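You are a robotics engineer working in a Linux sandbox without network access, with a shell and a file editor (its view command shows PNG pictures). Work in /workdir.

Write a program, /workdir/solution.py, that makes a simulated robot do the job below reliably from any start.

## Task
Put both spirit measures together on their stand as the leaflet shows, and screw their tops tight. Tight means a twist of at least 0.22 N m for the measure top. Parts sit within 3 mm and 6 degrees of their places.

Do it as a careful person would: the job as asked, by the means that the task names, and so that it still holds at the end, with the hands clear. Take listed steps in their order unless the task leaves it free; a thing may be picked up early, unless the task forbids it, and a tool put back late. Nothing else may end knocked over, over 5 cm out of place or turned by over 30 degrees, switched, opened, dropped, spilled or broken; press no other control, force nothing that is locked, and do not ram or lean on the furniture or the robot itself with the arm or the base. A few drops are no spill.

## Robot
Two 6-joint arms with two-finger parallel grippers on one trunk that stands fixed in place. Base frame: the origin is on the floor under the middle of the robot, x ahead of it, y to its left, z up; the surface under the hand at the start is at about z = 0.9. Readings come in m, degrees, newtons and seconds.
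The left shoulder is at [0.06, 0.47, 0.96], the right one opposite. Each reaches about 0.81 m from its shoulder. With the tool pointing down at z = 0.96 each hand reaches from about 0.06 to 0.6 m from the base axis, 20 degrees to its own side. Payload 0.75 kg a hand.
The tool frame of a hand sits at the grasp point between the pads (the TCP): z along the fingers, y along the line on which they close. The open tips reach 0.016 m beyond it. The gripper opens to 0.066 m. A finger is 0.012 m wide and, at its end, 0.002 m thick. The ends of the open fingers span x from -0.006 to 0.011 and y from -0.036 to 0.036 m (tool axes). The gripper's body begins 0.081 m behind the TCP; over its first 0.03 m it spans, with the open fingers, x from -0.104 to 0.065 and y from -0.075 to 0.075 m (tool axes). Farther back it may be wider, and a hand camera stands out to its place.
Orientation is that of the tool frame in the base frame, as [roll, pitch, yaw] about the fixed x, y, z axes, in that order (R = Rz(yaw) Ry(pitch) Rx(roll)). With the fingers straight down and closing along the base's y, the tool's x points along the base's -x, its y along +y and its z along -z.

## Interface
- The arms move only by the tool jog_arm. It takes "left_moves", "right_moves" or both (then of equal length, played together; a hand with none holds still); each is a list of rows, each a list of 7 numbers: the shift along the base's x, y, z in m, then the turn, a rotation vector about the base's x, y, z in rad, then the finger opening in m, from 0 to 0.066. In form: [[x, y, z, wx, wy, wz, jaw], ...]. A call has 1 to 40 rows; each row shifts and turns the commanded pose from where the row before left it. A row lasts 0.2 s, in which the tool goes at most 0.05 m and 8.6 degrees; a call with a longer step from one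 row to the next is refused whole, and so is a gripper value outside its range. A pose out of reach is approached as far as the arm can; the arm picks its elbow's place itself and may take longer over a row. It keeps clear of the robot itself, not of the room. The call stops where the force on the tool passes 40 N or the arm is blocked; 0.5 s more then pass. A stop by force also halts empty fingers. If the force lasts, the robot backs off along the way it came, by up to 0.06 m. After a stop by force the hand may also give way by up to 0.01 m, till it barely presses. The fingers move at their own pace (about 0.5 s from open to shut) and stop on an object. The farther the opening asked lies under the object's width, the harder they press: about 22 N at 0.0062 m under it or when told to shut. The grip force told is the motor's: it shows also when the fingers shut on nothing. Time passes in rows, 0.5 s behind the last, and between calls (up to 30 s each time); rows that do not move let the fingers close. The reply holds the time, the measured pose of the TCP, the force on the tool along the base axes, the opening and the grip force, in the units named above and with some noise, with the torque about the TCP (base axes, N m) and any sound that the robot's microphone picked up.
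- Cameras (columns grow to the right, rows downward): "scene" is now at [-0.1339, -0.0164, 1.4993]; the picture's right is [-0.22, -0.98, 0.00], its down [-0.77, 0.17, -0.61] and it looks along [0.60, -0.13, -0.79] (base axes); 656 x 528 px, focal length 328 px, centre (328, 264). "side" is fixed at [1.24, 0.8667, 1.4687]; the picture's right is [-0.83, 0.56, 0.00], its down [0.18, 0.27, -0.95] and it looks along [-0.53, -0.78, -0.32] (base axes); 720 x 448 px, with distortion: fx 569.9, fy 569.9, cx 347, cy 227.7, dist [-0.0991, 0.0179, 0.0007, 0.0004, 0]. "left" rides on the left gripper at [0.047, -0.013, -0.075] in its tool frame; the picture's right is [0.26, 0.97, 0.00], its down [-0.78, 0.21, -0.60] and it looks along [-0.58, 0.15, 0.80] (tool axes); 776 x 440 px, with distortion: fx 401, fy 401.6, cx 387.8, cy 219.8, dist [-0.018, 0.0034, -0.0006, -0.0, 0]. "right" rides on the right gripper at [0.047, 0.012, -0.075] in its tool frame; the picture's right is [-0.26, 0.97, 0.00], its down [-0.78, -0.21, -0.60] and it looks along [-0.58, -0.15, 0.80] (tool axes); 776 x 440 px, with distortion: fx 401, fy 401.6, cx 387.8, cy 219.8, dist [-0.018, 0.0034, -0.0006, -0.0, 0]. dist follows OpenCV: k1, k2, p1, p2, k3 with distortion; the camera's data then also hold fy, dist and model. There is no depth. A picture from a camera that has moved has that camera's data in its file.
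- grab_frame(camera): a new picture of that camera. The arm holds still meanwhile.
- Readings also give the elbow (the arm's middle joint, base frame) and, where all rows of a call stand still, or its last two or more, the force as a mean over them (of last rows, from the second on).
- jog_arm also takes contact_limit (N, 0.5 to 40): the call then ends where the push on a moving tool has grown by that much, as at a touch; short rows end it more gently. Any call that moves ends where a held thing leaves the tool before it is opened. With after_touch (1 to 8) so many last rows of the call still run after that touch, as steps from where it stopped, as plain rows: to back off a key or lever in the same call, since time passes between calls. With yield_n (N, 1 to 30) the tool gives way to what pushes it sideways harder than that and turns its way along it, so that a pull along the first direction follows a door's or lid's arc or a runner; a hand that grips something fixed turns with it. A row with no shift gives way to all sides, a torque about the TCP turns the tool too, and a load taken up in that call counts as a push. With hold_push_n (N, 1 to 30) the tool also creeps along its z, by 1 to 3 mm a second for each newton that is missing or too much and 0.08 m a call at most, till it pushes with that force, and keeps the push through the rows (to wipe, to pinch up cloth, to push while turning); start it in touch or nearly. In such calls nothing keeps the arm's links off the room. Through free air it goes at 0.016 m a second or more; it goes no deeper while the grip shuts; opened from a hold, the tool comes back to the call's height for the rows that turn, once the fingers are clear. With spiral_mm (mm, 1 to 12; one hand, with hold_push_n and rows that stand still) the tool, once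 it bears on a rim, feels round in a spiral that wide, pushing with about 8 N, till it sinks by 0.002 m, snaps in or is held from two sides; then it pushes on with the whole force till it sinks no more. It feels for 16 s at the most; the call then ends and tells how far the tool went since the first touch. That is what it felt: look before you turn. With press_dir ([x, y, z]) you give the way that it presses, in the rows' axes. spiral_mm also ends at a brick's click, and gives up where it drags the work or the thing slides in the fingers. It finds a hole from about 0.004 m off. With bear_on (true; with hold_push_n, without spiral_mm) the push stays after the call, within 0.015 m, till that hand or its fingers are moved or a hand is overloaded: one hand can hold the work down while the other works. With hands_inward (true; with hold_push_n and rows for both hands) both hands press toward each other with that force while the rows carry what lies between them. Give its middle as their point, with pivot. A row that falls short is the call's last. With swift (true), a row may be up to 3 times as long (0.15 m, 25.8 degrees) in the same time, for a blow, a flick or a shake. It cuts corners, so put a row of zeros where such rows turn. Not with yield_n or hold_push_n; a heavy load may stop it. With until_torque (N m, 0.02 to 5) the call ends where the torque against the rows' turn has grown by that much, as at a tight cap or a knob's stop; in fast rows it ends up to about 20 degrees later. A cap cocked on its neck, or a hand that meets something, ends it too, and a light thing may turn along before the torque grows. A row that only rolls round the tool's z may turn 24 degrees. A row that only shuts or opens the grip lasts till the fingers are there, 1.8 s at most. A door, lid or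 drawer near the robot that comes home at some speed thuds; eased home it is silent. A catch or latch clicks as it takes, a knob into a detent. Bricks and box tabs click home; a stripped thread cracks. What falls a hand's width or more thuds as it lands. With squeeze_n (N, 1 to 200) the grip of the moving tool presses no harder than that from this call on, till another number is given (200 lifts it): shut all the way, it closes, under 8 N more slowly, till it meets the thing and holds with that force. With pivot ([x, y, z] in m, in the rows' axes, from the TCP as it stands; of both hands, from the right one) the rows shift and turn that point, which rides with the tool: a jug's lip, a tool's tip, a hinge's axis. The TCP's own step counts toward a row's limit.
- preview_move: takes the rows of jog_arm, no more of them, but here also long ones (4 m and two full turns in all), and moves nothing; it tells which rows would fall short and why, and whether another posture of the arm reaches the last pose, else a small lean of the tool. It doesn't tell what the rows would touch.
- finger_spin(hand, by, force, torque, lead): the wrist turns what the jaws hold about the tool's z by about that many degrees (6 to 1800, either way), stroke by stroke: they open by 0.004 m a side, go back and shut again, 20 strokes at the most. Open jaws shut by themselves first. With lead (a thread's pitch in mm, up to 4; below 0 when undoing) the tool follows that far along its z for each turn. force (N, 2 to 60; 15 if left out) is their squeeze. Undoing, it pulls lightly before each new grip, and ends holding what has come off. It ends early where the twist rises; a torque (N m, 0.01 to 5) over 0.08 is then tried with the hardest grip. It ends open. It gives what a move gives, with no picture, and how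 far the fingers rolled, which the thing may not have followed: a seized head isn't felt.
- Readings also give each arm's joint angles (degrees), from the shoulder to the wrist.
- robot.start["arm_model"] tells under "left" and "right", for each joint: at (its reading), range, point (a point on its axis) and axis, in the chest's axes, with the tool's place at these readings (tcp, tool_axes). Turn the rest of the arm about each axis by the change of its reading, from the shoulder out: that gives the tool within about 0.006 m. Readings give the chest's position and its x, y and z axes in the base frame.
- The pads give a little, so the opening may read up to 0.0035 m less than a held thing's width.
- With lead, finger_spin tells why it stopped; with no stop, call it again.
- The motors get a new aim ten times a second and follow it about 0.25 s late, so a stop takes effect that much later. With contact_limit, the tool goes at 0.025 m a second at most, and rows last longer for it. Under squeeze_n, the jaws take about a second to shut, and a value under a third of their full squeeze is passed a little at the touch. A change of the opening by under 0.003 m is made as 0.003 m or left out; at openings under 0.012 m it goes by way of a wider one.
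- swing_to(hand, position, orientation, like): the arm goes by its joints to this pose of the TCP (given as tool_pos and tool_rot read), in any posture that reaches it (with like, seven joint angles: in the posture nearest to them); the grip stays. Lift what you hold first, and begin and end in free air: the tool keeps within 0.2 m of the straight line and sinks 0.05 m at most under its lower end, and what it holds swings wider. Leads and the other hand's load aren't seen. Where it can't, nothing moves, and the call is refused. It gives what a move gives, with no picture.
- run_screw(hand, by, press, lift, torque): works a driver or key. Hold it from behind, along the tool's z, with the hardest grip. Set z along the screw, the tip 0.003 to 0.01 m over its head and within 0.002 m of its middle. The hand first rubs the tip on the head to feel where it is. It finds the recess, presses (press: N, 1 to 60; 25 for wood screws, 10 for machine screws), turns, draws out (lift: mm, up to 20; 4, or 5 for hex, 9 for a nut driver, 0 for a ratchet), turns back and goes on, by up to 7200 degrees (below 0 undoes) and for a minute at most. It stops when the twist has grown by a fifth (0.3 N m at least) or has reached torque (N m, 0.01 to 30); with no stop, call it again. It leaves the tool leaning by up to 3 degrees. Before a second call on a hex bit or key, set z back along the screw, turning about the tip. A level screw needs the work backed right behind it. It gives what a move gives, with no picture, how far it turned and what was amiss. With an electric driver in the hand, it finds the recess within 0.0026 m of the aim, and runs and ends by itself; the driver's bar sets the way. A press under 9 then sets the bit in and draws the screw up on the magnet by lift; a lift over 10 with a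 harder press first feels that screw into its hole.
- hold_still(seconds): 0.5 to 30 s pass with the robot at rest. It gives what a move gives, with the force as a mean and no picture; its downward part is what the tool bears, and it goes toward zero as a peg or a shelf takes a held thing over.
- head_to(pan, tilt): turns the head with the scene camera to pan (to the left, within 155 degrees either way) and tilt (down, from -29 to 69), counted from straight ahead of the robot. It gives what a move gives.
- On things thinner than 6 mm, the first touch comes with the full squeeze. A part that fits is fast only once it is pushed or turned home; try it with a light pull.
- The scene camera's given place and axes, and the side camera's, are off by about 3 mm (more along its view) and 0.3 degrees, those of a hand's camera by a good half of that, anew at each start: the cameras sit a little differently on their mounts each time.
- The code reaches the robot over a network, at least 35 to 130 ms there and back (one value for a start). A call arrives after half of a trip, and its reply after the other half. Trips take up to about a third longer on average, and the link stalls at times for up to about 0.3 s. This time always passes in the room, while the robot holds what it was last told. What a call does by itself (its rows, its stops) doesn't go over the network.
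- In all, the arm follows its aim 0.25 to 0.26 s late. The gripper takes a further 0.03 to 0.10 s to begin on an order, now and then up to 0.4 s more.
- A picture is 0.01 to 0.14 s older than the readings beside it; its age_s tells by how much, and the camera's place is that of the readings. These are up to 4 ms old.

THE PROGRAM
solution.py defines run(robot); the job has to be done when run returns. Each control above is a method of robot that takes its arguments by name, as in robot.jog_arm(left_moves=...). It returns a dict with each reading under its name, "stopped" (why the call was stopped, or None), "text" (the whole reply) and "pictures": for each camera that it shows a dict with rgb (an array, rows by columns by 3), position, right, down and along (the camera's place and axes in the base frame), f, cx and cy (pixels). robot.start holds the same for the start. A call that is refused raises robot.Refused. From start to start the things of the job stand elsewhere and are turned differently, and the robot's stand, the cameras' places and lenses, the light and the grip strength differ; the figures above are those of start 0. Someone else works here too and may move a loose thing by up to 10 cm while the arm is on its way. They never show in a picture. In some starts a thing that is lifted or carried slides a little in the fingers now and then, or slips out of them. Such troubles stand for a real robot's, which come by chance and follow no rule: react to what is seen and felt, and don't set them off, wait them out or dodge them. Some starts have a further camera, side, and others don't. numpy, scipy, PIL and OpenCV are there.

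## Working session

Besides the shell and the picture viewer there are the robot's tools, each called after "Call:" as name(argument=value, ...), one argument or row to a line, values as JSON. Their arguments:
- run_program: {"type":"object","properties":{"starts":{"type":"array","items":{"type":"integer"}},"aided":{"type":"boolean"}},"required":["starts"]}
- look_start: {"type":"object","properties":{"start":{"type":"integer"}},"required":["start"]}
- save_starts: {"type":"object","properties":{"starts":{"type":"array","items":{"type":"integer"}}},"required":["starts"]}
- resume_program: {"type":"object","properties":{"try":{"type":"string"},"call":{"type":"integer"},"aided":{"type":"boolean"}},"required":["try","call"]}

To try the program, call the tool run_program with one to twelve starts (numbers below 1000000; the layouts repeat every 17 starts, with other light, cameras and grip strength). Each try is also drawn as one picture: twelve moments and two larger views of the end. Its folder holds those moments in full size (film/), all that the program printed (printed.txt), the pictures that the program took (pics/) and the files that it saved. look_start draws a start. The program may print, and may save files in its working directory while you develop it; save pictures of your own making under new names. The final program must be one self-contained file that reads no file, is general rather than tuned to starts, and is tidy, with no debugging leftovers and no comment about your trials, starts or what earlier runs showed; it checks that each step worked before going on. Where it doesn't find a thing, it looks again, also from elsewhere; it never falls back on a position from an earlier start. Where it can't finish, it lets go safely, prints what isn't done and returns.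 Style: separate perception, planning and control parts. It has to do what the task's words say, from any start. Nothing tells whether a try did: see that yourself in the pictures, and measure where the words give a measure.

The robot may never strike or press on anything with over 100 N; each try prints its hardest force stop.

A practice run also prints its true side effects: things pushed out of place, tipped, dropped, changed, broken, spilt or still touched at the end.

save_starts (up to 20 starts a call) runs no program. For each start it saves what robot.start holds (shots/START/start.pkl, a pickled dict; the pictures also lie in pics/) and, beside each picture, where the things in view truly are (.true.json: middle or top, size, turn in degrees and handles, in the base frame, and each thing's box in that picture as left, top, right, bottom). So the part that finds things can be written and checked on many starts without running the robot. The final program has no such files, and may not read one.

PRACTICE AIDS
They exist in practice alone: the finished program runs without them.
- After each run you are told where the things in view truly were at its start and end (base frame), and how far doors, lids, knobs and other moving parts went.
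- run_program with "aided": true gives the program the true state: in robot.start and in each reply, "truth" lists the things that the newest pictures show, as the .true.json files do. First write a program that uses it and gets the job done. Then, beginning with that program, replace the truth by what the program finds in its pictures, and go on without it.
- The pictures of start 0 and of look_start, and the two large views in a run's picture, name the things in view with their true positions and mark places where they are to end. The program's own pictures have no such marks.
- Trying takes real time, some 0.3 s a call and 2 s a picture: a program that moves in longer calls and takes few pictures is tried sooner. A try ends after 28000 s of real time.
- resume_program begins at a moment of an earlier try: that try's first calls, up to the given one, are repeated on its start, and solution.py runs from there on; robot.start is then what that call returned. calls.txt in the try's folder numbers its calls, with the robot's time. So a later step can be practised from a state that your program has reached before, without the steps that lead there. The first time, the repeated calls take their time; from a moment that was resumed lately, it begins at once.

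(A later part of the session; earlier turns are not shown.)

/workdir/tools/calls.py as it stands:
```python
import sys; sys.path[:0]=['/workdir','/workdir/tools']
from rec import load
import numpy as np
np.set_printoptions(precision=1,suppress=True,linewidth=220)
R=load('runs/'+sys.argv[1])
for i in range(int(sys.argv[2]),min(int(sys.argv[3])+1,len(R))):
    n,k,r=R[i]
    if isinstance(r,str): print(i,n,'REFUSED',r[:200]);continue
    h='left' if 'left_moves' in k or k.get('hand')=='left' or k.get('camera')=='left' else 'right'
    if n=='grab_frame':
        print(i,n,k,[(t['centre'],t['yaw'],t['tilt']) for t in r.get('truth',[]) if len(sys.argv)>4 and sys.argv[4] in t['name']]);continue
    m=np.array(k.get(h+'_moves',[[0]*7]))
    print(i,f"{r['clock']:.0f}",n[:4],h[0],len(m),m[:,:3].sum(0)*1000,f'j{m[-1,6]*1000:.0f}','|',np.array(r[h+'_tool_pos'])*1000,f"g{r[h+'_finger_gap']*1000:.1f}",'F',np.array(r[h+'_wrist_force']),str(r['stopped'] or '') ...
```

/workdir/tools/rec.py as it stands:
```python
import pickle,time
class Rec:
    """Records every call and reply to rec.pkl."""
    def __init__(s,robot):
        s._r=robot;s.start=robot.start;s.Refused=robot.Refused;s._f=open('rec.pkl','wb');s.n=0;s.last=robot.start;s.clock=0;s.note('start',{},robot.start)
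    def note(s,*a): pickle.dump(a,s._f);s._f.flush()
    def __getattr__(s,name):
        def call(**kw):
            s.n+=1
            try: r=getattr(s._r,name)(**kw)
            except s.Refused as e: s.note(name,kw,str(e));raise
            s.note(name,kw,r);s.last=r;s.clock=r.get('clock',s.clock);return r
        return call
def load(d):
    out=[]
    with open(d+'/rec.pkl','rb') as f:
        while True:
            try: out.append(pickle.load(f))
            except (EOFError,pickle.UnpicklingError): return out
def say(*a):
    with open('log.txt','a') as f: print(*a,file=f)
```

Call:
run_program(
  starts=[144,145,146,147,148,149,150,151,152,153,154,155],
  aided=true,
)

```text
start 144: the program ran to its end; ended at 1336 s after 683 calls; force stops 0; side effects: none; picture: runs/034_start144/film.png
truly, at the start (base frame, m): measure stand middle [0.421, -0.024, 0.976], turned 93.0 degrees; push bar middle [0.309, 0.153, 0.906], turned -86.0 degrees; spring middle [0.34, 0.081, 0.909], turned 93.0 degrees; valve body middle [0.433, -0.282, 0.913], turned 5.0 degrees; seal ring middle [0.45, -0.46, 0.915], turned -104.0 degrees; plunger middle [0.418, 0.171, 0.91], turned 26.0 degrees; short chamber middle [0.312, 0.296, 0.921], turned 152.0 degrees; cork collar middle [0.456, -0.358, 0.91], turned 167.0 degrees; push bar middle [0.33, -0.011, 0.906], turned 125.0 degrees; spring middle [0.362, 0.151, 0.909], turned 37.0 degrees; valve body middle [0.282, -0.591, 0.913], turned -17.0 degrees; seal ring middle [0.432, -0.533, 0.915], turned -104.0 degrees; plunger middle [0.398, -0.175, 0.91], turned 51.0 degrees; tall chamber middle [0.471, -0.61, 0.934], turned 5.0 degrees; cork collar middle [0.346, -0.176, 0.91], turned 177.0 degrees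; measure top middle [0.305, -0.288, 0.918], turned 70.0 degrees
truly, at the end (base frame, m): measure stand middle [0.407, -0.21, 0.976], turned 90.0 degrees; push bar middle [0.407, -0.158, 0.928], turned -93.0 degrees; spring middle [0.406, -0.262, 0.943], turned 62.0 degrees; valve body middle [0.406, -0.262, 0.966], turned 9.0 degrees; seal ring middle [0.407, -0.263, 0.969], turned -150.0 degrees; plunger middle [0.407, -0.159, 0.989], turned -14.0 degrees; short chamber middle [0.406, -0.262, 0.993], turned 95.0 degrees; cork collar middle [0.407, -0.262, 1.037], turned 174.0 degrees; push bar middle [0.406, -0.263, 0.928], turned 89.0 degrees; spring middle [0.406, -0.159, 0.943], turned 12.0 degrees; valve body middle [0.407, -0.159, 0.966], turned 51.0 degrees; seal ring middle [0.407, -0.159, 0.969], turned -145.0 degrees; plunger middle [0.407, -0.262, 0.989], turned 39.0 degrees; tall chamber middle [0.408, -0.159, 1.006], turned 66.0 degrees; cork collar middle [0.407, -0.158, 1.063], turned -156.0 degrees; measure top middle [0.407, -0.158, 1.058], turned -63.0 degrees
Both measures are put together and their tops are tight.

start 145: the program ran to its end; ended at 1370 s after 676 calls; force stops 0; side effects: none; picture: runs/034_start145/film.png
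truly, at the start (base frame, m): measure stand middle [0.383, 0.025, 0.976], turned -97.0 degrees; push bar middle [0.287, 0.024, 0.906], turned -69.0 degrees; spring middle [0.389, 0.223, 0.909], turned 119.0 degrees; valve body middle [0.361, -0.375, 0.913], turned -96.0 degrees; seal ring middle [0.451, -0.419, 0.915], turned -85.0 degrees; plunger middle [0.405, 0.366, 0.91], turned -78.0 degrees; short chamber middle [0.33, 0.203, 0.921], turned -126.0 degrees; cork collar middle [0.442, -0.604, 0.91], turned -88.0 degrees; push bar middle [0.439, -0.156, 0.906], turned 85.0 degrees; spring middle [0.395, 0.308, 0.909], turned -84.0 degrees; valve body middle [0.282, -0.417, 0.913], turned -1.0 degrees; seal ring middle [0.458, -0.494, 0.915], turned -85.0 degrees; plunger middle [0.455, -0.009, 0.91], turned 179.0 degrees; tall chamber middle [0.314, -0.142, 0.934], turned 142.0 degrees; cork collar middle [0.392, -0.17, 0.91], turned -90.0 degrees; measure top middle [0.313, -0.215, 0.918], turned 74.0 degrees
truly, at the end (base frame, m): measure stand middle [0.366, -0.156, 0.976], turned -90.0 degrees; push bar middle [0.367, -0.104, 0.928], turned -88.0 degrees; spring middle [0.367, -0.208, 0.943], turned 110.0 degrees; valve body middle [0.367, -0.104, 0.966], turned -60.0 degrees; seal ring middle [0.367, -0.207, 0.969], turned -140.0 degrees; plunger middle [0.367, -0.208, 0.989], turned -144.0 degrees; short chamber middle [0.367, -0.104, 0.993], turned -155.0 degrees; cork collar middle [0.367, -0.103, 1.037], turned -21.0 degrees; push bar middle [0.366, -0.208, 0.928], turned 89.0 degrees; spring middle [0.367, -0.104, 0.943], turned -135.0 degrees; valve body middle [0.367, -0.207, 0.966], turned 29.0 degrees; seal ring middle [0.367, -0.104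, 0.969], turned 48.0 degrees; plunger middle [0.367, -0.104, 0.989], turned 178.0 degrees; tall chamber middle [0.366, -0.207, 1.006], turned 130.0 degrees; cork collar middle [0.366, -0.207, 1.063], turned -150.0 degrees; measure top middle [0.366, -0.208, 1.058], turned 8.0 degrees
Both measures are put together and their tops are tight.

start 146: the program ran to its end; ended at 1222 s after 598 calls; force stops 0; side effects: none; picture: runs/034_start146/film.png
truly, at the start (base frame, m): measure stand middle [0.355, 0.031, 0.976], turned -77.0 degrees; push bar middle [0.482, 0.294, 0.906], turned -99.0 degrees; spring middle [0.264, 0.234, 0.909], turned -69.0 degrees; valve body middle [0.423, -0.299, 0.913], turned 5.0 degrees; seal ring middle [0.459, -0.436, 0.915], turned -112.0 degrees; plunger middle [0.27, 0.003, 0.91], turned 173.0 degrees; short chamber middle [0.442, 0.19, 0.921], turned -86.0 degrees; cork collar middle [0.417, -0.133, 0.91], turned 179.0 degrees; push bar middle [0.453, -0.218, 0.906], turned -120.0 degrees; spring middle [0.441, 0.087, 0.909], turned -126.0 degrees; valve body middle [0.368, -0.201, 0.913], turned 142.0 degrees; seal ring middle [0.431, -0.506, 0.915], turned -112.0 degrees; plunger middle [0.447, 0.004, 0.91], turned -166.0 degrees; tall chamber middle [0.432, -0.361, 0.934], turned -100.0 degrees; cork collar middle [0.29, -0.277, 0.91], turned 74.0 degrees; measure top middle [0.323, -0.44, 0.918], turned -114.0 degrees
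truly, at the end (base frame, m): measure stand middle [0.323, -0.12, 0.976], turned -93.0 degrees; push bar middle [0.326, -0.069, 0.928], turned -96.0 degrees; spring middle [0.319, -0.173, 0.943], turned -100.0 degrees; valve body middle [0.32, -0.172, 0.966], turned -24.0 degrees; seal ring middle [0.326, -0.069, 0.969], turned -127.0 degrees; plunger middle [0.326, -0.069, 0.989], turned -158.0 degrees; short chamber middle [0.326, -0.069, 0.993], turned -118.0 degrees; cork collar middle [0.32, -0.172, 1.063], turned -171.0 degrees; push bar middle [0.32, -0.172, 0.928], turned -92.0 degrees; spring middle [0.326, -0.069, 0.943], turned -139.0 degrees; valve body middle [0.326, -0.069, 0.966], turned 159.0 degrees; seal ring middle [0.32, -0.172, 0.969], turned -135.0 degrees; plunger middle [0.32, -0.172, 0.989], turned -172.0 degrees; tall chamber middle [0.32, -0.172, 1.006], turned -71.0 degrees; cork collar middle [0.326, -0.069, 1.037], turned 77.0 degrees; measure top middle [0.326, -0.068, 1.032], turned -82.0 degrees
Both measures are put together and their tops are tight.

start 147: the program ran to its end; ended at 1292 s after 646 calls; force stops 0; side effects: none; picture: runs/034_start147/film.png
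truly, at the start (base frame, m): measure stand middle [0.458, -0.013, 0.976], turned -90.0 degrees; push bar middle [0.312, -0.203, 0.906], turned -72.0 degrees; spring middle [0.362, 0.177, 0.909], turned -21.0 degrees; valve body middle [0.39, -0.296, 0.913], turned 150.0 degrees; seal ring middle [0.516, -0.458, 0.915], turned -107.0 degrees; plunger middle [0.32, 0.025, 0.91], turned -49.0 degrees; short chamber middle [0.418, 0.168, 0.921], turned 91.0 degrees; cork collar middle [0.344, -0.386, 0.91], turned -113.0 degrees; push bar middle [0.304, -0.061, 0.906], turned -127.0 degrees; spring middle [0.368, -0.114, 0.909], turned 135.0 degrees; valve body middle [0.418, -0.594, 0.913], turned -130.0 degrees; seal ring middle [0.495, -0.529, 0.915], turned -107.0 degrees; plunger middle [0.405, 0.283, 0.91], turned -117.0 degrees; tall chamber middle [0.473, -0.358, 0.934], turned -1.0 degrees; cork collar middle [0.55, -0.595, 0.91], turned 110.0 degrees; measure top middle [0.467, -0.202, 0.918], turned -151.0 degrees
truly, at the end (base frame, m): measure stand middle [0.469, -0.258, 0.976], turned -87.0 degrees; push bar middle [0.472, -0.31, 0.928], turned -87.0 degrees; spring middle [0.472, -0.31, 0.943], turned -73.0 degrees; valve body middle [0.472, -0.31, 0.966], turned -180.0 degrees; seal ring middle [0.467, -0.207, 0.969], turned -147.0 degrees; plunger middle [0.466, -0.206, 0.989], turned -78.0 degrees; short chamber middle [0.467, -0.206, 0.993], turned 48.0 degrees; cork collar middle [0.467, -0.206, 1.037], turned -97.0 degrees; push bar middle [0.466, -0.206, 0.928], turned -90.0 degrees; spring middle [0.467, -0.206, 0.943], turned 119.0 degrees; valve body middle [0.467, -0.207, 0.966], turned -62.0 degrees; seal ring middle [0.472, -0.31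, 0.969], turned -159.0 degrees; plunger middle [0.471, -0.31, 0.989], turned 175.0 degrees; tall chamber middle [0.472, -0.31, 1.006], turned 5.0 degrees; cork collar middle [0.472, -0.31, 1.063], turned 163.0 degrees; measure top middle [0.467, -0.206, 1.032], turned -114.0 degrees
Both measures are put together and their tops are tight.

start 148: the program ran to its end; ended at 1264 s after 637 calls; force stops 0; side effects: none; picture: runs/034_start148/film.png
truly, at the start (base frame, m): measure stand middle [0.415, 0.073, 0.976], turned -92.0 degrees; push bar middle [0.265, 0.103, 0.906], turned -99.0 degrees; spring middle [0.346, 0.193, 0.909], turned -82.0 degrees; valve body middle [0.297, -0.326, 0.913], turned -64.0 degrees; seal ring middle [0.469, -0.362, 0.915], turned -71.0 degrees; plunger middle [0.319, 0.107, 0.91], turned -125.0 degrees; short chamber middle [0.397, 0.394, 0.921], turned 114.0 degrees; cork collar middle [0.319, -0.15, 0.91], turned -45.0 degrees; push bar middle [0.45, -0.223, 0.906], turned 124.0 degrees; spring middle [0.523, 0.306, 0.909], turned 29.0 degrees; valve body middle [0.383, -0.35, 0.913], turned -29.0 degrees; seal ring middle [0.493, -0.433, 0.915], turned -71.0 degrees; plunger middle [0.418, 0.208, 0.91], turned 22.0 degrees; tall chamber middle [0.397, -0.086, 0.934], turned -61.0 degrees; cork collar middle [0.323, -0.481, 0.91], turned 119.0 degrees; measure top middle [0.301, -0.039, 0.918], turned 172.0 degrees
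truly, at the end (base frame, m): measure stand middle [0.372, -0.166, 0.976], turned -103.0 degrees; push bar middle [0.383, -0.116, 0.928], turned -104.0 degrees; spring middle [0.361, -0.217, 0.943], turned -59.0 degrees; valve body middle [0.383, -0.116, 0.966], turned -48.0 degrees; seal ring middle [0.361, -0.217, 0.969], turned -20.0 degrees; plunger middle [0.384, -0.116, 0.989], turned -140.0 degrees; short chamber middle [0.384, -0.116, 0.993], turned 49.0 degrees; cork collar middle [0.383, -0.116, 1.037], turned -51.0 degrees; push bar middle [0.361, -0.217, 0.928], turned 80.0 degrees; spring middle [0.384, -0.116, 0.943], turned -14.0 degrees; valve body middle [0.361, -0.218, 0.966], turned -63.0 degrees; seal ring middle [0.383, -0.115, 0.969], turned 51.0 degrees; plunger middle [0.361, -0.217, 0.989], turned -72.0 degrees; tall chamber middle [0.361, -0.218, 1.006], turned -118.0 degrees; cork collar middle [0.36, -0.217, 1.063], turned 158.0 degrees; measure top middle [0.383, -0.116, 1.032], turned 122.0 degrees
Both measures are put together and their tops are tight.

start 149: the program ran to its end; ended at 1471 s after 700 calls; force stops 0; side effects: none; picture: runs/034_start149/film.png
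truly, at the start (base frame, m): measure stand middle [0.41, 0.093, 0.976], turned -88.0 degrees; push bar middle [0.267, 0.081, 0.906], turned -77.0 degrees; spring middle [0.27, 0.244, 0.909], turned -117.0 degrees; valve body middle [0.375, -0.044, 0.913], turned 88.0 degrees; seal ring middle [0.446, -0.381, 0.915], turned -100.0 degrees; plunger middle [0.342, 0.235, 0.91], turned 43.0 degrees; short chamber middle [0.28, -0.03, 0.921], turned 61.0 degrees; cork collar middle [0.329, -0.441, 0.91], turned -92.0 degrees; push bar middle [0.426, -0.231, 0.906], turned 19.0 degrees; spring middle [0.451, 0.246, 0.909], turned -80.0 degrees; valve body middle [0.449, -0.563, 0.913], turned 34.0 degrees; seal ring middle [0.432, -0.455, 0.915], turned -100.0 degrees; plunger middle [0.336, 0.158, 0.91], turned -8.0 degrees; tall chamber middle [0.416, -0.125, 0.934], turned 34.0 degrees; cork collar middle [0.506, -0.411, 0.91], turned -167.0 degrees; measure top middle [0.332, -0.348, 0.918], turned 35.0 degrees
truly, at the end (base frame, m): measure stand middle [0.372, -0.165, 0.976], turned -86.0 degrees; push bar middle [0.369, -0.113, 0.928], turned -87.0 degrees; spring middle [0.368, -0.113, 0.943], turned -117.0 degrees; valve body middle [0.369, -0.113, 0.966], turned 86.0 degrees; seal ring middle [0.368, -0.113, 0.969], turned -131.0 degrees; plunger middle [0.375, -0.217, 0.989], turned 42.0 degrees; short chamber middle [0.368, -0.113, 0.993], turned 48.0 degrees; cork collar middle [0.369, -0.113, 1.037], turned -51.0 degrees; push bar middle [0.375, -0.217, 0.928], turned 94.0 degrees; spring middle [0.375, -0.216, 0.943], turned 179.0 degrees; valve body middle [0.376, -0.217, 0.966], turned 106.0 degrees; seal ring middle [0.376, -0.217, 0.969],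 turned -139.0 degrees; plunger middle [0.368, -0.113, 0.989], turned 12.0 degrees; tall chamber middle [0.376, -0.217, 1.006], turned 31.0 degrees; cork collar middle [0.375, -0.217, 1.063], turned -149.0 degrees; measure top middle [0.369, -0.113, 1.032], turned 2.0 degrees
Both measures are put together and their tops are tight.

start 150: the program ran to its end; ended at 1328 s after 649 calls; force stops 0; side effects: none; picture: runs/034_start150/film.png
truly, at the start (base frame, m): measure stand middle [0.399, 0.004, 0.976], turned -91.0 degrees; push bar middle [0.321, -0.201, 0.906], turned -127.0 degrees; spring middle [0.378, 0.166, 0.909], turned -145.0 degrees; valve body middle [0.427, -0.17, 0.913], turned 131.0 degrees; seal ring middle [0.42, -0.46, 0.915], turned -77.0 degrees; plunger middle [0.306, 0.27, 0.91], turned -141.0 degrees; short chamber middle [0.382, 0.235, 0.921], turned -170.0 degrees; cork collar middle [0.388, -0.623, 0.91], turned 71.0 degrees; push bar middle [0.297, 0.055, 0.906], turned -30.0 degrees; spring middle [0.281, 0.176, 0.909], turned -139.0 degrees; valve body middle [0.323, -0.346, 0.913], turned -8.0 degrees; seal ring middle [0.437, -0.533, 0.915], turned -77.0 degrees; plunger middle [0.423, 0.161, 0.91], turned 4.0 degrees; tall chamber middle [0.343, -0.48, 0.934], turned 161.0 degrees; cork collar middle [0.267, -0.493, 0.91], turned 9.0 degrees; measure top middle [0.408, -0.269, 0.918], turned 139.0 degrees
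truly, at the end (base frame, m): measure stand middle [0.352, -0.137, 0.976], turned -96.0 degrees; push bar middle [0.347, -0.189, 0.928], turned -93.0 degrees; spring middle [0.357, -0.086, 0.943], turned 158.0 degrees; valve body middle [0.347, -0.188, 0.966], turned 146.0 degrees; seal ring middle [0.347, -0.189, 0.969], turned 50.0 degrees; plunger middle [0.357, -0.085, 0.989], turned -163.0 degrees; short chamber middle [0.358, -0.086, 0.993], turned 164.0 degrees; cork collar middle [0.347, -0.189, 1.063], turned 144.0 degrees; push bar middle [0.357, -0.086, 0.928], turned -96.0 degrees; spring middle [0.347, -0.188, 0.943], turned -138.0 degrees; valve body middle [0.357, -0.086, 0.966], turned 18.0 degrees; seal ring middle [0.357, -0.086, 0.969], turned 52.0 degrees; plunger middle [0.347, -0.189, 0.989], turned -7.0 degrees; tall chamber middle [0.347, -0.188, 1.006], turned -152.0 degrees; cork collar middle [0.357, -0.085, 1.037], turned 68.0 degrees; measure top middle [0.347, -0.189, 1.058], turned 76.0 degrees
Both measures are put together and their tops are tight.

start 151: the program ran to its end; ended at 1462 s after 788 calls; force stops 1, the hardest at 43 N; side effects: none; picture: runs/034_start151/film.png
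truly, at the start (base frame, m): measure stand middle [0.452, 0.132, 0.976], turned 77.0 degrees; push bar middle [0.365, -0.101, 0.906], turned -131.0 degrees; spring middle [0.494, 0.351, 0.909], turned -4.0 degrees; valve body middle [0.43, -0.188, 0.913], turned -94.0 degrees; seal ring middle [0.513, -0.371, 0.915], turned -106.0 degrees; plunger middle [0.308, 0.25, 0.91], turned 88.0 degrees; short chamber middle [0.41, 0.279, 0.921], turned -151.0 degrees; cork collar middle [0.339, -0.226, 0.91], turned -21.0 degrees; push bar middle [0.329, 0.158, 0.906], turned 106.0 degrees; spring middle [0.528, 0.303, 0.909], turned 42.0 degrees; valve body middle [0.44, -0.09, 0.913], turned 178.0 degrees; seal ring middle [0.493, -0.443, 0.915], turned -106.0 degrees; plunger middle [0.429, -0.033, 0.91], turned 93.0 degrees; tall chamber middle [0.507, -0.187, 0.934], turned 125.0 degrees; cork collar middle [0.458, -0.305, 0.91], turned 115.0 degrees; measure top middle [0.35, -0.3, 0.918], turned -178.0 degrees
truly, at the end (base frame, m): measure stand middle [0.396, -0.212, 0.976], turned 83.0 degrees; push bar middle [0.389, -0.263, 0.928], turned -97.0 degrees; spring middle [0.494, 0.351, 0.909], turned -4.0 degrees; valve body middle [0.426, -0.364, 0.913], turned -128.0 degrees; seal ring middle [0.513, -0.371, 0.915], turned -106.0 degrees; plunger middle [0.308, 0.25, 0.91], turned 88.0 degrees; short chamber middle [0.41, 0.279, 0.921], turned -151.0 degrees; cork collar middle [0.505, -0.284, 0.91], turned -42.0 degrees; push bar middle [0.401, -0.16, 0.928], turned -46.0 degrees; spring middle [0.528, 0.303, 0.909], turned 42.0 degrees; valve body middle [0.497, -0.138, 0.913], turned -139.0 degrees; seal ring middle [0.493, -0.443, 0.915], turned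 -106.0 degrees; plunger middle [0.377, -0.342, 0.91], turned -12.0 degrees; tall chamber middle [0.517, -0.221, 0.934], turned 76.0 degrees; cork collar middle [0.458, -0.305, 0.91], turned 115.0 degrees; measure top middle [0.508, -0.053, 0.918], turned -166.0 degrees
Cannot finish: the push bar does not go onto the 50 ml rod
Not done: push bar on the 50 ml rod, spring on the 25 ml rod, spring on the 50 ml rod, valve body on the 25 ml rod, valve body on the 50 ml rod, seal ring on the 25 ml rod, seal ring on the 50 ml rod, plunger on the 25 ml rod, plunger on the 50 ml rod, short chamber on the 25 ml rod, tall chamber on the 50 ml rod, measure top on the 25 ml rod, measure top on the 50 ml rod, cork collar on the 25 ml rod, cork collar on the 50 ml rod

start 152: the program ran to its end; ended at 3060 s after 1361 calls; force stops 0; side effects: none; picture: runs/034_start152/film.png
truly, at the start (base frame, m): measure stand middle [0.378, -0.004, 0.976], turned -95.0 degrees; push bar middle [0.39, 0.159, 0.906], turned -150.0 degrees; spring middle [0.301, -0.091, 0.909], turned -141.0 degrees; valve body middle [0.468, -0.177, 0.913], turned -174.0 degrees; seal ring middle [0.408, -0.371, 0.915], turned -81.0 degrees; plunger middle [0.354, 0.221, 0.91], turned -151.0 degrees; short chamber middle [0.349, 0.358, 0.921], turned -116.0 degrees; cork collar middle [0.386, -0.571, 0.91], turned -113.0 degrees; push bar middle [0.377, -0.253, 0.906], turned 145.0 degrees; spring middle [0.3, 0.044, 0.909], turned -107.0 degrees; valve body middle [0.304, -0.462, 0.913], turned -67.0 degrees; seal ring middle [0.419, -0.446, 0.915], turned -81.0 degrees; plunger middle [0.34, 0.281, 0.91], turned -170.0 degrees; tall chamber middle [0.359, -0.182, 0.934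], turned 87.0 degrees; cork collar middle [0.283, -0.227, 0.91], turned -107.0 degrees; measure top middle [0.289, -0.547, 0.918], turned -135.0 degrees
truly, at the end (base frame, m): measure stand middle [0.377, -0.156, 0.976], turned -90.0 degrees; push bar middle [0.376, -0.104, 0.928], turned -90.0 degrees; spring middle [0.377, -0.104, 0.943], turned -132.0 degrees; valve body middle [0.377, -0.208, 0.966], turned -179.0 degrees; seal ring middle [0.378, -0.103, 0.975], turned -130.0 degrees; plunger middle [0.354, 0.221, 0.91], turned -151.0 degrees; short chamber middle [0.349, 0.358, 0.921], turned -116.0 degrees; cork collar middle [0.386, -0.571, 0.91], turned -113.0 degrees; push bar middle [0.377, -0.208, 0.928], turned -92.0 degrees; spring middle [0.377, -0.209, 0.943], turned -133.0 degrees; valve body middle [0.377, -0.104, 0.966], turned -25.0 degrees; seal ring middle [0.419, -0.444, 0.915], turned -81.0 degrees; plunger middle [0.34, 0.281, 0.91], turned -170.0 degrees; tall chamber middle [0.356, -0.313, 0.934], turned 72.0 degrees; cork collar middle [0.283, -0.227, 0.91], turned -107.0 degrees; measure top middle [0.289, -0.547, 0.918], turned -135.0 degrees
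Cannot finish: the seal ring does not go onto the 25 ml rod
Not done: seal ring on the 25 ml rod, seal ring on the 50 ml rod, plunger on the 25 ml rod, plunger on the 50 ml rod, short chamber on the 25 ml rod, tall chamber on the 50 ml rod, measure top on the 25 ml rod, measure top on the 50 ml rod, cork collar on the 25 ml rod, cork collar on the 50 ml rod

start 153: the program ran to its end; ended at 1155 s after 584 calls; force stops 0; side effects: none; picture: runs/034_start153/film.png
truly, at the start (base frame, m): measure stand middle [0.395, -0.03, 0.976], turned -90.0 degrees; push bar middle [0.273, -0.088, 0.906], turned 91.0 degrees; spring middle [0.292, 0.034, 0.909], turned -45.0 degrees; valve body middle [0.406, -0.275, 0.913], turned 10.0 degrees; seal ring middle [0.446, -0.445, 0.915], turned -83.0 degrees; plunger middle [0.331, -0.056, 0.91], turned -19.0 degrees; short chamber middle [0.373, 0.24, 0.921], turned -84.0 degrees; cork collar middle [0.421, -0.34, 0.91], turned 56.0 degrees; push bar middle [0.295, 0.147, 0.906], turned 103.0 degrees; spring middle [0.458, -0.049, 0.909], turned 164.0 degrees; valve body middle [0.3, -0.445, 0.913], turned 28.0 degrees; seal ring middle [0.455, -0.52, 0.915], turned -83.0 degrees; plunger middle [0.375, 0.136, 0.91], turned 156.0 degrees; tall chamber middle [0.318, -0.314, 0.934], turned -174.0 degrees; cork collar middle [0.373, -0.537, 0.91], turned 13.0 degrees; measure top middle [0.321, -0.196, 0.918], turned 18.0 degrees
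truly, at the end (base frame, m): measure stand middle [0.351, -0.143, 0.976], turned -102.0 degrees; push bar middle [0.341, -0.194, 0.928], turned 81.0 degrees; spring middle [0.362, -0.092, 0.943], turned -57.0 degrees; valve body middle [0.361, -0.093, 0.966], turned 30.0 degrees; seal ring middle [0.34, -0.194, 0.969], turned 46.0 degrees; plunger middle [0.361, -0.092, 0.989], turned 6.0 degrees; short chamber middle [0.362, -0.092, 0.993], turned -127.0 degrees; cork collar middle [0.361, -0.092, 1.037], turned 86.0 degrees; push bar middle [0.362, -0.092, 0.928], turned 77.0 degrees; spring middle [0.34, -0.195, 0.943], turned 117.0 degrees; valve body middle [0.341, -0.194, 0.966], turned 65.0 degrees; seal ring middle [0.362, -0.092, 0.969], turned 53.0 degrees; plunger middle [0.34, -0.194, 0.989], turned 120.0 degrees; tall chamber middle [0.341, -0.194, 1.006], turned -159.0 degrees; cork collar middle [0.34, -0.194, 1.063], turned 87.0 degrees; measure top middle [0.362, -0.092, 1.032], turned 53.0 degrees
Both measures are put together and their tops are tight.

start 154: the program ran to its end; ended at 1605 s after 785 calls; force stops 0; side effects: none; picture: runs/034_start154/film.png
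truly, at the start (base frame, m): measure stand middle [0.408, 0.075, 0.976], turned -93.0 degrees; push bar middle [0.471, -0.092, 0.906], turned 142.0 degrees; spring middle [0.324, 0.171, 0.909], turned 9.0 degrees; valve body middle [0.511, -0.578, 0.913], turned 144.0 degrees; seal ring middle [0.516, -0.387, 0.915], turned -88.0 degrees; plunger middle [0.5, 0.266, 0.91], turned 158.0 degrees; short chamber middle [0.493, 0.209, 0.921], turned -34.0 degrees; cork collar middle [0.386, -0.159, 0.91], turned 99.0 degrees; push bar middle [0.311, 0.064, 0.906], turned -72.0 degrees; spring middle [0.347, 0.317, 0.909], turned 36.0 degrees; valve body middle [0.336, -0.431, 0.913], turned -58.0 degrees; seal ring middle [0.519, -0.462, 0.915], turned -88.0 degrees; plunger middle [0.423, 0.347, 0.91], turned 165.0 degrees; tall chamber middle [0.415, -0.325, 0.934], turned -42.0 degrees; cork collar middle [0.383, -0.233, 0.91], turned 25.0 degrees; measure top middle [0.333, -0.351, 0.918], turned -49.0 degrees
truly, at the end (base frame, m): measure stand middle [0.389, -0.183, 0.976], turned -96.0 degrees; push bar middle [0.384, -0.235, 0.928], turned -92.0 degrees; spring middle [0.394, -0.132, 0.943], turned -24.0 degrees; valve body middle [0.384, -0.235, 0.966], turned -143.0 degrees; seal ring middle [0.394, -0.132, 0.969], turned -136.0 degrees; plunger middle [0.394, -0.132, 0.989], turned 110.0 degrees; short chamber middle [0.395, -0.131, 0.993], turned -33.0 degrees; cork collar middle [0.384, -0.235, 1.063], turned 108.0 degrees; push bar middle [0.394, -0.132, 0.928], turned -95.0 degrees; spring middle [0.384, -0.235, 0.943], turned -14.0 degrees; valve body middle [0.394, -0.132, 0.966], turned -25.0 degrees; seal ring middle [0.384, -0.234, 0.969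], turned -159.0 degrees; plunger middle [0.384, -0.235, 0.989], turned 100.0 degrees; tall chamber middle [0.385, -0.235, 1.006], turned -28.0 degrees; cork collar middle [0.394, -0.132, 1.037], turned 43.0 degrees; measure top middle [0.394, -0.132, 1.032], turned -103.0 degrees
Both measures are put together and their tops are tight.

start 155: the program ran to its end; ended at 1259 s after 611 calls; force stops 0; side effects: none; picture: runs/034_start155/film.png
truly, at the start (base frame, m): measure stand middle [0.395, -0.045, 0.976], turned -91.0 degrees; push bar middle [0.283, 0.136, 0.906], turned -87.0 degrees; spring middle [0.272, 0.224, 0.909], turned -25.0 degrees; valve body middle [0.289, -0.119, 0.913], turned 124.0 degrees; seal ring middle [0.392, -0.407, 0.915], turned -98.0 degrees; plunger middle [0.415, 0.317, 0.91], turned 98.0 degrees; short chamber middle [0.364, 0.113, 0.921], turned 38.0 degrees; cork collar middle [0.476, -0.492, 0.91], turned 11.0 degrees; push bar middle [0.346, 0.231, 0.906], turned 144.0 degrees; spring middle [0.31, 0.038, 0.909], turned -104.0 degrees; valve body middle [0.333, -0.215, 0.913], turned 150.0 degrees; seal ring middle [0.381, -0.482, 0.915], turned -98.0 degrees; plunger middle [0.415, 0.402, 0.91], turned 81.0 degrees; tall chamber middle [0.451, -0.306, 0.934], turned -97.0 degrees; cork collar middle [0.275, -0.239, 0.91], turned 97.0 degrees; measure top middle [0.297, -0.344, 0.918], turned 135.0 degrees
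truly, at the end (base frame, m): measure stand middle [0.391, -0.163, 0.976], turned -93.0 degrees; push bar middle [0.394, -0.111, 0.928], turned -90.0 degrees; spring middle [0.389, -0.215, 0.943], turned -69.0 degrees; valve body middle [0.39, -0.215, 0.966], turned 111.0 degrees; seal ring middle [0.394, -0.112, 0.969], turned -135.0 degrees; plunger middle [0.394, -0.111, 0.989], turned 118.0 degrees; short chamber middle [0.394, -0.111, 0.993], turned 6.0 degrees; cork collar middle [0.394, -0.112, 1.037], turned 62.0 degrees; push bar middle [0.389, -0.215, 0.928], turned -92.0 degrees; spring middle [0.394, -0.111, 0.943], turned -135.0 degrees; valve body middle [0.394, -0.112, 0.966], turned 154.0 degrees; seal ring middle [0.39, -0.215, 0.969], turned -142.0 degrees; plunger middle [0.389, -0.215, 0.989], turned 33.0 degrees; tall chamber middle [0.39, -0.215, 1.006], turned -82.0 degrees; cork collar middle [0.389, -0.216, 1.063], turned 4.0 degrees; measure top middle [0.394, -0.111, 1.032], turned 125.0 degrees
Both measures are put together and their tops are tight.
```

```bash
cd /workdir; grep -v "reach\|  see " runs/034_start151/log.txt | cut -c1-150 | awk 'NR<=400' | grep -n "==\|!!\|drag\|seat\|let go \[\|pick push\|rim" | cut -c1-150 | head -90
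```

```text
4:  29    62 == push bar 50 ml
5:  29    62 pick push bar left [331.2 159.2] [11. 30.]
9:  47   123   rim 152 [-0.5  0.1  4.2] -> [-0.7  0.4 -9. ]
11:  55   150   rim 52 [-0.1  0.6  4.2] -> [-1.1 -2.7 -3.2]
13:  59   158 !! stop stopped in row 3 (left hand): the force on the tool passed its limit at 43 N (the readings are from 
14:  59   158 !! Bump set_down stopped in row 3 (left hand): the force on the tool passed its limit at 43 N (the readings are from after the stop); th
17:  66   177   seat 0.73 [ 0.6 -0.2 -1.3 -0.2  1.4 11. ] [([0.463, 0.153, 0.928], -47.0, 0)]
19:  68   181   seat 0.63 [-0.   0.1  0.6 -2.5  1.1  5.3] [([0.463, 0.153, 0.928], -47.0, 0)]
20:  68   181 !! Setback advance the part is not on its seat
22:  70   183 pick push bar left [464.8 156.1] [-28.1  35. ]
26:  93   219   rim 152 [-0.   0.6  1.4] -> [-0.5 -0.9 -8.5]
27:  99   228   rim 52 [0.1 0.3 3.8] -> [-0.6  0.1 -7.7]
28: 100   229   let go [-0.4 -0.1 23.6] gap 24.1
30: 104   239   seat 0.64 [ 0.1 -0.   0.5 -2.3 -1.7  5.1] [([0.462, 0.153, 0.928], -56.0, 0)]
32: 106   245   seat 0.68 [ 0.5 -0.  -1.  -0.6  1.4  3.7] [([0.462, 0.153, 0.928], -56.0, 0)]
33: 106   245 == bring
34: 106   245 pick push bar right [367.1 -99. ] [-1.4 10. ]
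64: 206   411 drag left 25 ml [ -23.7 -117.6    0. ]
67: 220   445   dragged [ -24.8 -117.9    1.3]
68: 220   445 drag right 25 ml [ -18.  -118.6    0. ]
71: 233   477   dragged [ -23.3 -118.     0. ]
72: 233   477 drag right 25 ml [  5.  -79.8   0. ]
75: 245   498   dragged [ -3.6 -80.3   9.3]
76: 245   498 == push bar 25 ml
77: 245   498 pick push bar right [ 431.  -359.8] [-0.1 20. ]
81: 265   528   rim 126 [-0.6  0.2  2. ] -> [-0.  -1.5 -5.6]
83: 274   543   rim 52 [-2.3  1.9  1.9] -> [  1.8   1.2 -12.9]
84: 275   544   let go [ 1.6  1.5 23.9] gap 23.2
86: 279   551   seat 1.13 [-0.3  0.1 -0.2 -1.1  1.2 -1. ] [([0.389, -0.263, 0.928], -97.0, 0)]
87: 279   551 == push bar 25 ml
89: 281   552   seat 1.14 [-0.4  0.2 -0.3 -1.   1.3 -1.1] [([0.389, -0.263, 0.928], -97.0, 0)]
90: 281   552 == push bar 50 ml
92: 283   554   seat 0.64 [ 0.1  0.3 -0.3 -1.6 -0.7 -5.5] [([0.401, -0.16, 0.928], -46.0, 0)]
94: 285   557   seat 0.76 [ -0.1   0.5  -0.5  -0.4  -0.6 -12. ] [([0.401, -0.16, 0.928], -46.0, 0)]
95: 285   557 !! Setback advance the part is not on its seat
98: 295   575 !! Setback pick_up the fingers have missed the part
101: 305   596 !! Setback pick_up the fingers have missed the part
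104: 318   619 !! Setback pick_up the fingers have missed the part
107: 328   639 !! Setback pick_up the fingers have missed the part
150: 476   902 !! Setback pick_up the fingers have missed the part
153: 486   922 !! Setback pick_up the fingers have missed the part
156: 497   942 !! Setback pick_up the fingers have missed the part
209: 662  1236 !! Setback pick_up the fingers have missed the part
212: 672  1256 !! Setback pick_up the fingers have missed the part
245: 785  1452 !! Setback pick_up the fingers have missed the part
247: 787  1457 !! Stuck mount the push bar does not go onto the 50 ml rod
```

```bash
cd /workdir; awk '/== seal ring 25/{f=1} f' runs/034_start152/log.txt | cut -c1-170 | head -48; awk '/== seal ring 25/{f=1} f' runs/034_start152/log.txt | grep -c . ; awk '/== seal ring 25/{f=1} f' runs/034_start152/log.txt | grep '!!' | cut -c12-90 | sort | uniq -c
```

```text
 273   558 == seal ring 25 ml
 273   558 pick seal ring right [ 406.2 -369.7] [82.6 10. ]
 275   564   see 1.04 [-0.2  0.2  0.6] 
 277   566   see 0.95 [-0.   0.1  0.8] 
 280   570   reach 3 [-1.1 -0.  -1.4]
 284   576   held 0.67 0.73 [ 1.9  0.6  0.1 -0.1 -1.5  0.7] gap 19.4
 286   584   held 0.59 0.67 [ 0.4 -0.1 -0.3  0.1 -1.9  0.3] gap 19.4
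 286   584   stand 2mm sup 0.65 share 0.46 off 0.3 yaw -0.1
 289   590   reach 2 [-0.1 -0.5 -0.9]
 290   592   rim 79 [ 0.5 -0.1  5.1] -> [-0.8  1.5 -3.3]
 292   595   let go [-1.7  1.7 70.6] gap 41.3
 296   602   stand 2mm sup 0.69 share 0.94 off 0.3 yaw -0.1
 296   602   seat 1.05 [  0.1   0.6   6.2 -11.7 -10.4  -0. ] [([0.378, -0.103, 0.975], -130.0, 15)]
 298   605   stand 2mm sup 0.66 share 0.86 off 0.8 yaw -0.4
 298   605   seat 1.04 [ -0.1   0.9   6.1 -11.5 -10.3  -0. ] [([0.378, -0.103, 0.975], -130.0, 15)]
 298   605 !! Setback advance the part is not on its seat
 298   605   draw back
 300   607 pick seal ring right [ 375.7 -101.5] [ 0. 10.]
 302   612   see 0.59 [-2.3 -1.6 -0.7] [([0.378, -0.103, 0.975], -130.0, 15)]
 302   612 !! Setback pick_up the part is not where it was
 302   612   draw back
 304   614 ?? search seal ring
 306   618   discover 1 [] doubt []
 308   624   discover 1 [] doubt []
 310   629   discover 1 [] doubt []
 312   634   discover 1 [] doubt []
 314   637   discover 1 [] doubt []
 317   646   discover 1 [] doubt []
 320   655   discover 1 [] doubt []
 322   657   discover 1 [] doubt []
 324   660   discover 1 [] doubt []
 327   672   discover 1 [] doubt []
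 330   683   discover 1 [] doubt []
 333   695   discover 1 [] doubt []
 335   700   discover 1 [] doubt []
 337   705   discover 1 [] doubt []
 340   716   discover 1 [] doubt []
 342   724   discover 1 [] doubt []
 345   735   discover 1 [] doubt []
 348   745   discover 1 [] doubt []
 350   748   discover 1 [] doubt []
 352   750   discover 1 [] doubt []
 354   752   discover 1 [] doubt []
 356   755   discover 1 [] doubt []
 359   764   discover 1 [] doubt []
 362   775   discover 1 [] doubt []
 365   785   discover 1 [] doubt []
 368   795   discover 1 [] doubt []
472
      1 !! Setback advance the part is not on its seat
      1 !! Setback pick_up the part is not where it was
      9 !! Setback search a seal ring is not to be found
      1 !! Stuck mount the seal ring does not go onto the 25 ml rod
```

```bash
cd /workdir; sed -n 5,52p runs/034_start151/log.txt | cut -c1-190; python tools/calls.py 034_start151 53 62 | cut -c1-200
```

```text
  29    62 pick push bar left [331.2 159.2] [11. 30.]
  32    98   see 1.01 (0.32) (0.24) [-1.4  0.6  1.1] 
  34   101   see 1.00 (0.16) (0.17) [-0.3  1.1  0.5] 
  36   105   reach 2 [ 0.3  0.3 -0.9]
  39   108   held 0.49 0.52 [0.7 0.1 0.3 0.  0.2 1.6] gap 23.2
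  41   112   held 0.54 0.50 [-0.2 -0.3 -0.4  0.2 -0.3 -1.5] gap 23.2
  41   112   stand 2mm sup 0.77 share 0.39 off 1.1 yaw -0.4
  46   121   reach 4 [-0.2 -0.5  0.2]
  47   123   rim 152 [-0.5  0.1  4.2] -> [-0.7  0.4 -9. ]
  53   131   reach 6 [-0.6  0.   0.2]
  55   150   ~ 17s dz -3.8 None ['the left tool went since the first touch: [-0.0014, 0.0012, -0.0036]']
  55   150   rim 52 [-0.1  0.6  4.2] -> [-1.1 -2.7 -3.2]
  58   156   held 0.47 0.61 [  0.5   0.6   3.3   6.1 -10.3   2.4] gap 23.5
  59   158 !! stop stopped in row 3 (left hand): the force on the tool passed its limit at 43 N (the readings are from 
  59   158 !! Bump set_down stopped in row 3 (left hand): the force on the tool passed its limit at 43 N (the readings are from after the stop); the commanded pose is now the measured one
  59   158   draw back
  66   177   stand 2mm sup 0.83 share 0.92 off 4.8 yaw 0.1
  66   177   seat 0.73 [ 0.6 -0.2 -1.3 -0.2  1.4 11. ] [([0.463, 0.153, 0.928], -47.0, 0)]
  68   181   stand 2mm sup 0.84 share 0.89 off 1.0 yaw 0.1
  68   181   seat 0.63 [-0.   0.1  0.6 -2.5  1.1  5.3] [([0.463, 0.153, 0.928], -47.0, 0)]
  68   181 !! Setback advance the part is not on its seat
  68   181   draw back
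  70   183 pick push bar left [464.8 156.1] [-28.1  35. ]
  72   186   see 0.61 (0.34) (0.30) [-0.2  1.6  0.3] 
  74   188   see 0.67 (0.17) (0.34) [-0.4  1.7  0. ] 
  76   192   reach 2 [-0.1 -0.3  0.9]
  79   197   held 0.41 0.44 [-0.  -0.3 -0.6  0.7 -0.6 -0.2] gap 24.1
  81   201   held 0.44 0.46 [ 0.3  0.2 -0.   0.5 -0.7  3.3] gap 24.1
  81   201   stand 2mm sup 0.72 share 0.43 off 0.7 yaw 0.0
  92   217   reach 10 [-0.6  0.2 -2.6]
  93   219   rim 152 [-0.   0.6  1.4] -> [-0.5 -0.9 -8.5]
  98   226   reach 5 [-0.3  0.2 -0.2]
  99   228   rim 52 [0.1 0.3 3.8] -> [-0.6  0.1 -7.7]
 100   229   let go [-0.4 -0.1 23.6] gap 24.1
 104   239   stand 2mm sup 0.75 share 0.68 off 1.7 yaw -0.2
 104   239   seat 0.64 [ 0.1 -0.   0.5 -2.3 -1.7  5.1] [([0.462, 0.153, 0.928], -56.0, 0)]
 106   245   stand 2mm sup 0.85 share 0.88 off 1.9 yaw 0.2
 106   245   seat 0.68 [ 0.5 -0.  -1.  -0.6  1.4  3.7] [([0.462, 0.153, 0.928], -56.0, 0)]
 106   245 == bring
 106   245 pick push bar right [367.1 -99. ] [-1.4 10. ]
 109   256   see 1.07 (0.28) (0.27) [ 0.2 -1.   0.7] 
 111   259   see 1.04 (0.32) (0.29) [ 0.2 -0.2  0.7] 
 113   263   reach 2 [ 0.5 -0.6 -0.4]
 116   266   held 0.75 0.77 [-0.4  0.2 -0.  -0.2 -1.3  0.4] gap 23.2
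 118   272   held 0.77 0.76 [-0.1  0.   0.2 -0.4 -0.4  0.1] gap 23.2
 120   275   let go z 1.2 gap 23.2
 122   277   down [ 431.  -359.8]
 122   277 pick plunger right [431.8 -30.3] [ 0. 20.]
53 131 jog_ l 2 [ 1.   0.5 -0. ] j0 | [462.2 185.7 975.8] g23.2 F [-3.5  1.9  0.9] 
54 133 jog_ l 7 [ -0.1  -0.4 -13. ] j0 | [466.4 183.5 972. ] g23.3 F [ 0.3  0.2 13.9] 
55 150 jog_ l 2 [0. 0. 0.] j0 | [464.9 184.7 968.2] g23.3 F [-1.7 -2.8 10.9] 
56 153 jog_ l 16 [ -2.7  -0.5 110.1] j0 | [ 465.1  189.  1065.5] g23.3 F [-3.9  1.5 -3. ] 
57 156 jog_ l 11 [-105.9  -10.5 -111.8] j0 | [378.5 187.  994. ] g23.5 F [ 5.4 14.4 32.6] 
58 grab_frame {'camera': 'left'} []
59 158 jog_ l 10 [-23.7  -6.5 -77.9] j0 | [374.1 184.5 980.4] g11.6 F [ 4.1 -3.4 -0.2] stopped in row 3 (left hand): the force on the tool passed its limit at 43 N (the readings are from after the sto
60 158 jog_ l 2 [0. 0. 0.] j0 | [375.8 186.3 983.7] g0.0 F [ 3.9 -2.2 -0.9] 
61 161 jog_ l 10 [ -0.8   2.4 116. ] j30 | [ 378.   186.6 1094.4] g30.0 F [ 0.8 -2.5 -2.4] 
62 165 jog_ l 18 [-117.5  281.1   49.6] j30 | [ 263.8  469.4 1156. ] g30.0 F [ 1.2 -0.8 -3.9] 
```

```bash
cd /workdir; sed -n '/^def fit_shape/,/^def doubt_of/p' src/c_vision.py; sed -n '/^def merit_of/,$p' src/c_vision.py
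```

```text
def fit_shape(view, shape, frame, doubt, reaches=(6, 4, 3, 2, 2), expected=None):
    """Draws the outline of a shape onto the edges of a picture.

    doubt is the covariance of the frame around the expected one (by default, the first guess).
    The outline may also swell or shrink a little, since no model has quite the true size.
    """
    expected = frame if expected is None else expected
    for reach in reaches:
        points, normals, share = view.outline(shape, frame)
        if len(points) < 10:
            return Fit(frame, np.zeros((6, 7)), 0.0, share)
        seen = apply(frame, points)
        miss, clarity = view.nearest_edges(view.project(seen), normals, reach)
        slope = np.c_[normals, -(normals * seen[:, :2]).sum(1) / seen[:, 2]] * view.focal[0] / seen[:, 2:]
        spokes = seen - seen.mean(0)
        swell = (slope * spokes).sum(1) * 0.2 * MM / length(spokes).mean()
        slope = np.c_[swell, slope, np.cross(seen - frame[:3, 3], slope)]
        prior, pull = block_diag(1, np.linalg.inv(doubt)), np.r_[0, difference(frame, expected)]
        step, worth = np.zeros(7), min(1.0, 40 / len(points)) / 0.35 ** 2
        for _ in range(4):
            weight = worth * clarity / (1 + ((miss - slope @ step) / (0.3 * reach)) ** 2)
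            step = np.linalg.solve(slope.T @ (slope * weight[:, None]) + prior,
                                   slope.T @ (weight * miss) + prior @ pull)
        frame = nudged(frame, step[1:])
    equations = np.c_[slope, miss - slope[:, 1:] @ step[1:]] * np.sqrt(weight)[:, None]
    evidence = np.linalg.qr(np.vstack([np.eye(1, 8), equations]), mode="r")[1:7, 1:]
    on_edge = np.minimum(clarity * 2.5, 1) * np.exp(-0.5 * ((miss - slope @ step) / 0.9) ** 2)
    return Fit(frame, evidence, float(on_edge.mean()), share)


def locate(view, shape, frame, doubt, trials=3000, starts=3):
    """Finds a shape that is expected at a frame, trying many poses within the doubt first."""
    chance, root = np.random.default_rng(0), np.linalg.cholesky(doubt)
    blur = np.sqrt(doubt[0, 0] + doubt[1, 1]) * view.focal[0] / frame[2, 3]
    slack = int(np.clip(blur / 6, 2, 4))
    draws = chance.normal(size=(trials, 6)) * 1.3
    scores = np.concatenate([view.scores(shape, frame, some @ root.T, slack)
                             for some in np.array_split(draws, 1 + trials // 2000)])
    fits = []
    for draw in draws[np.argsort(-scores)[:starts]]:
        near = draw + chance.normal(size=(400, 6)) * np.geomspace(0.03, 0.4, 400)[:, None]
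        best = near[view.scores(shape, frame, near @ root.T, slack).argmax()]
        fits.append(fit_shape(view, shape, nudged(frame, root @ best), doubt, (2 * slack, 4, 3, 2, 2), frame))
    return max(fits, key=lambda fit: fit.support * np.sqrt(fit.share))


def doubt_of(frame, shift, tilt, spin=None):
def merit_of(view, thing, fit):
    """About 1 where such a thing truly is, by its outline and its colour."""
    return fit.support / thing.kind.contrast * colour_match(view, thing, fit.frame)


def likely_places(view, into, kind, rest, low, high):
    """Places on the table where the picture has the colour of a kind, grouped into small cells."""
    step, probes = 2.5 * MM if kind is not STAND else 5 * MM, apply(rest, kind.probes)
    places = np.stack(np.meshgrid(np.arange(low[0], high[0], step), np.arange(low[1], high[1], step),
                                  [TABLE]), -1).reshape(-1, 3)
    seen = apply(into, places + probes.mean(0))
    pixels, farthest = view.project(seen), 0.55 if view.hand else 1.3
    places = places[((pixels > 0) & (pixels < view.size)).all(1) & (length(seen) < farthest)]
    alike = length((view.tints_at(apply(into, places[:, None] + probes)) - kind.colour) / kind.spread) < 2.6
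    places = places[alike.mean(1) > 0.3]
    places = places[view.shows(apply(into, places + probes.mean(0)))]
    cells, members = np.unique(np.floor(places[:, :2] / 0.05), axis=0, return_inverse=True)
    return [places[members.ravel() == k] * (1, 1, 0) for k in range(len(cells))]


def search_table(view, camera, kind, rest, low, high, keep=5):
    """Looks for things of a kind within a rectangle of the table: (merit, thing), the best first."""
    into, guesses = inverse(camera), []
    oriented = Thing(kind, np.zeros(3), rest).oriented
    for places in likely_places(view, into, kind, rest, low, high):
        middle = places.mean(0)
        steps = np.c_[(places - middle) @ into[:3, :3].T, 0 * places]
        for yaw in np.arange(0, np.pi if kind.period else 2 * np.pi, 10 * DEG) if oriented else [0.0]:
            scores = view.scores(kind.shape, into @ on_table(middle + (0, 0, yaw)) @ rest, steps)
            guesses.append((scores.max(), Thing(kind, places[scores.argmax()] + (0, 0, yaw), rest)))
    finds = []
    for score, thing in sorted(guesses, key=lambda guess: -guess[0]):
        if score < 0.2 or len(finds) >= keep:
            break
        frame = into @ thing.frame
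        if all(thing.distance(other.place) > 0.015 for _, other in finds) and colour_match(view, thing, frame) > 0.05:
            doubt = doubt_of(into, (0.01, 0.01, 0.003), 0.7 * DEG, 10 * DEG if oriented else 0.01 * DEG)
            fit = fit_shape(view, kind.shape, frame, doubt, (4, 3, 2, 2))
            thing.place = place_of(camera @ fit.frame @ inverse(rest))
            finds.append((merit_of(view, thing, fit), thing))
    return sorted(finds, key=lambda find: -find[0])
```

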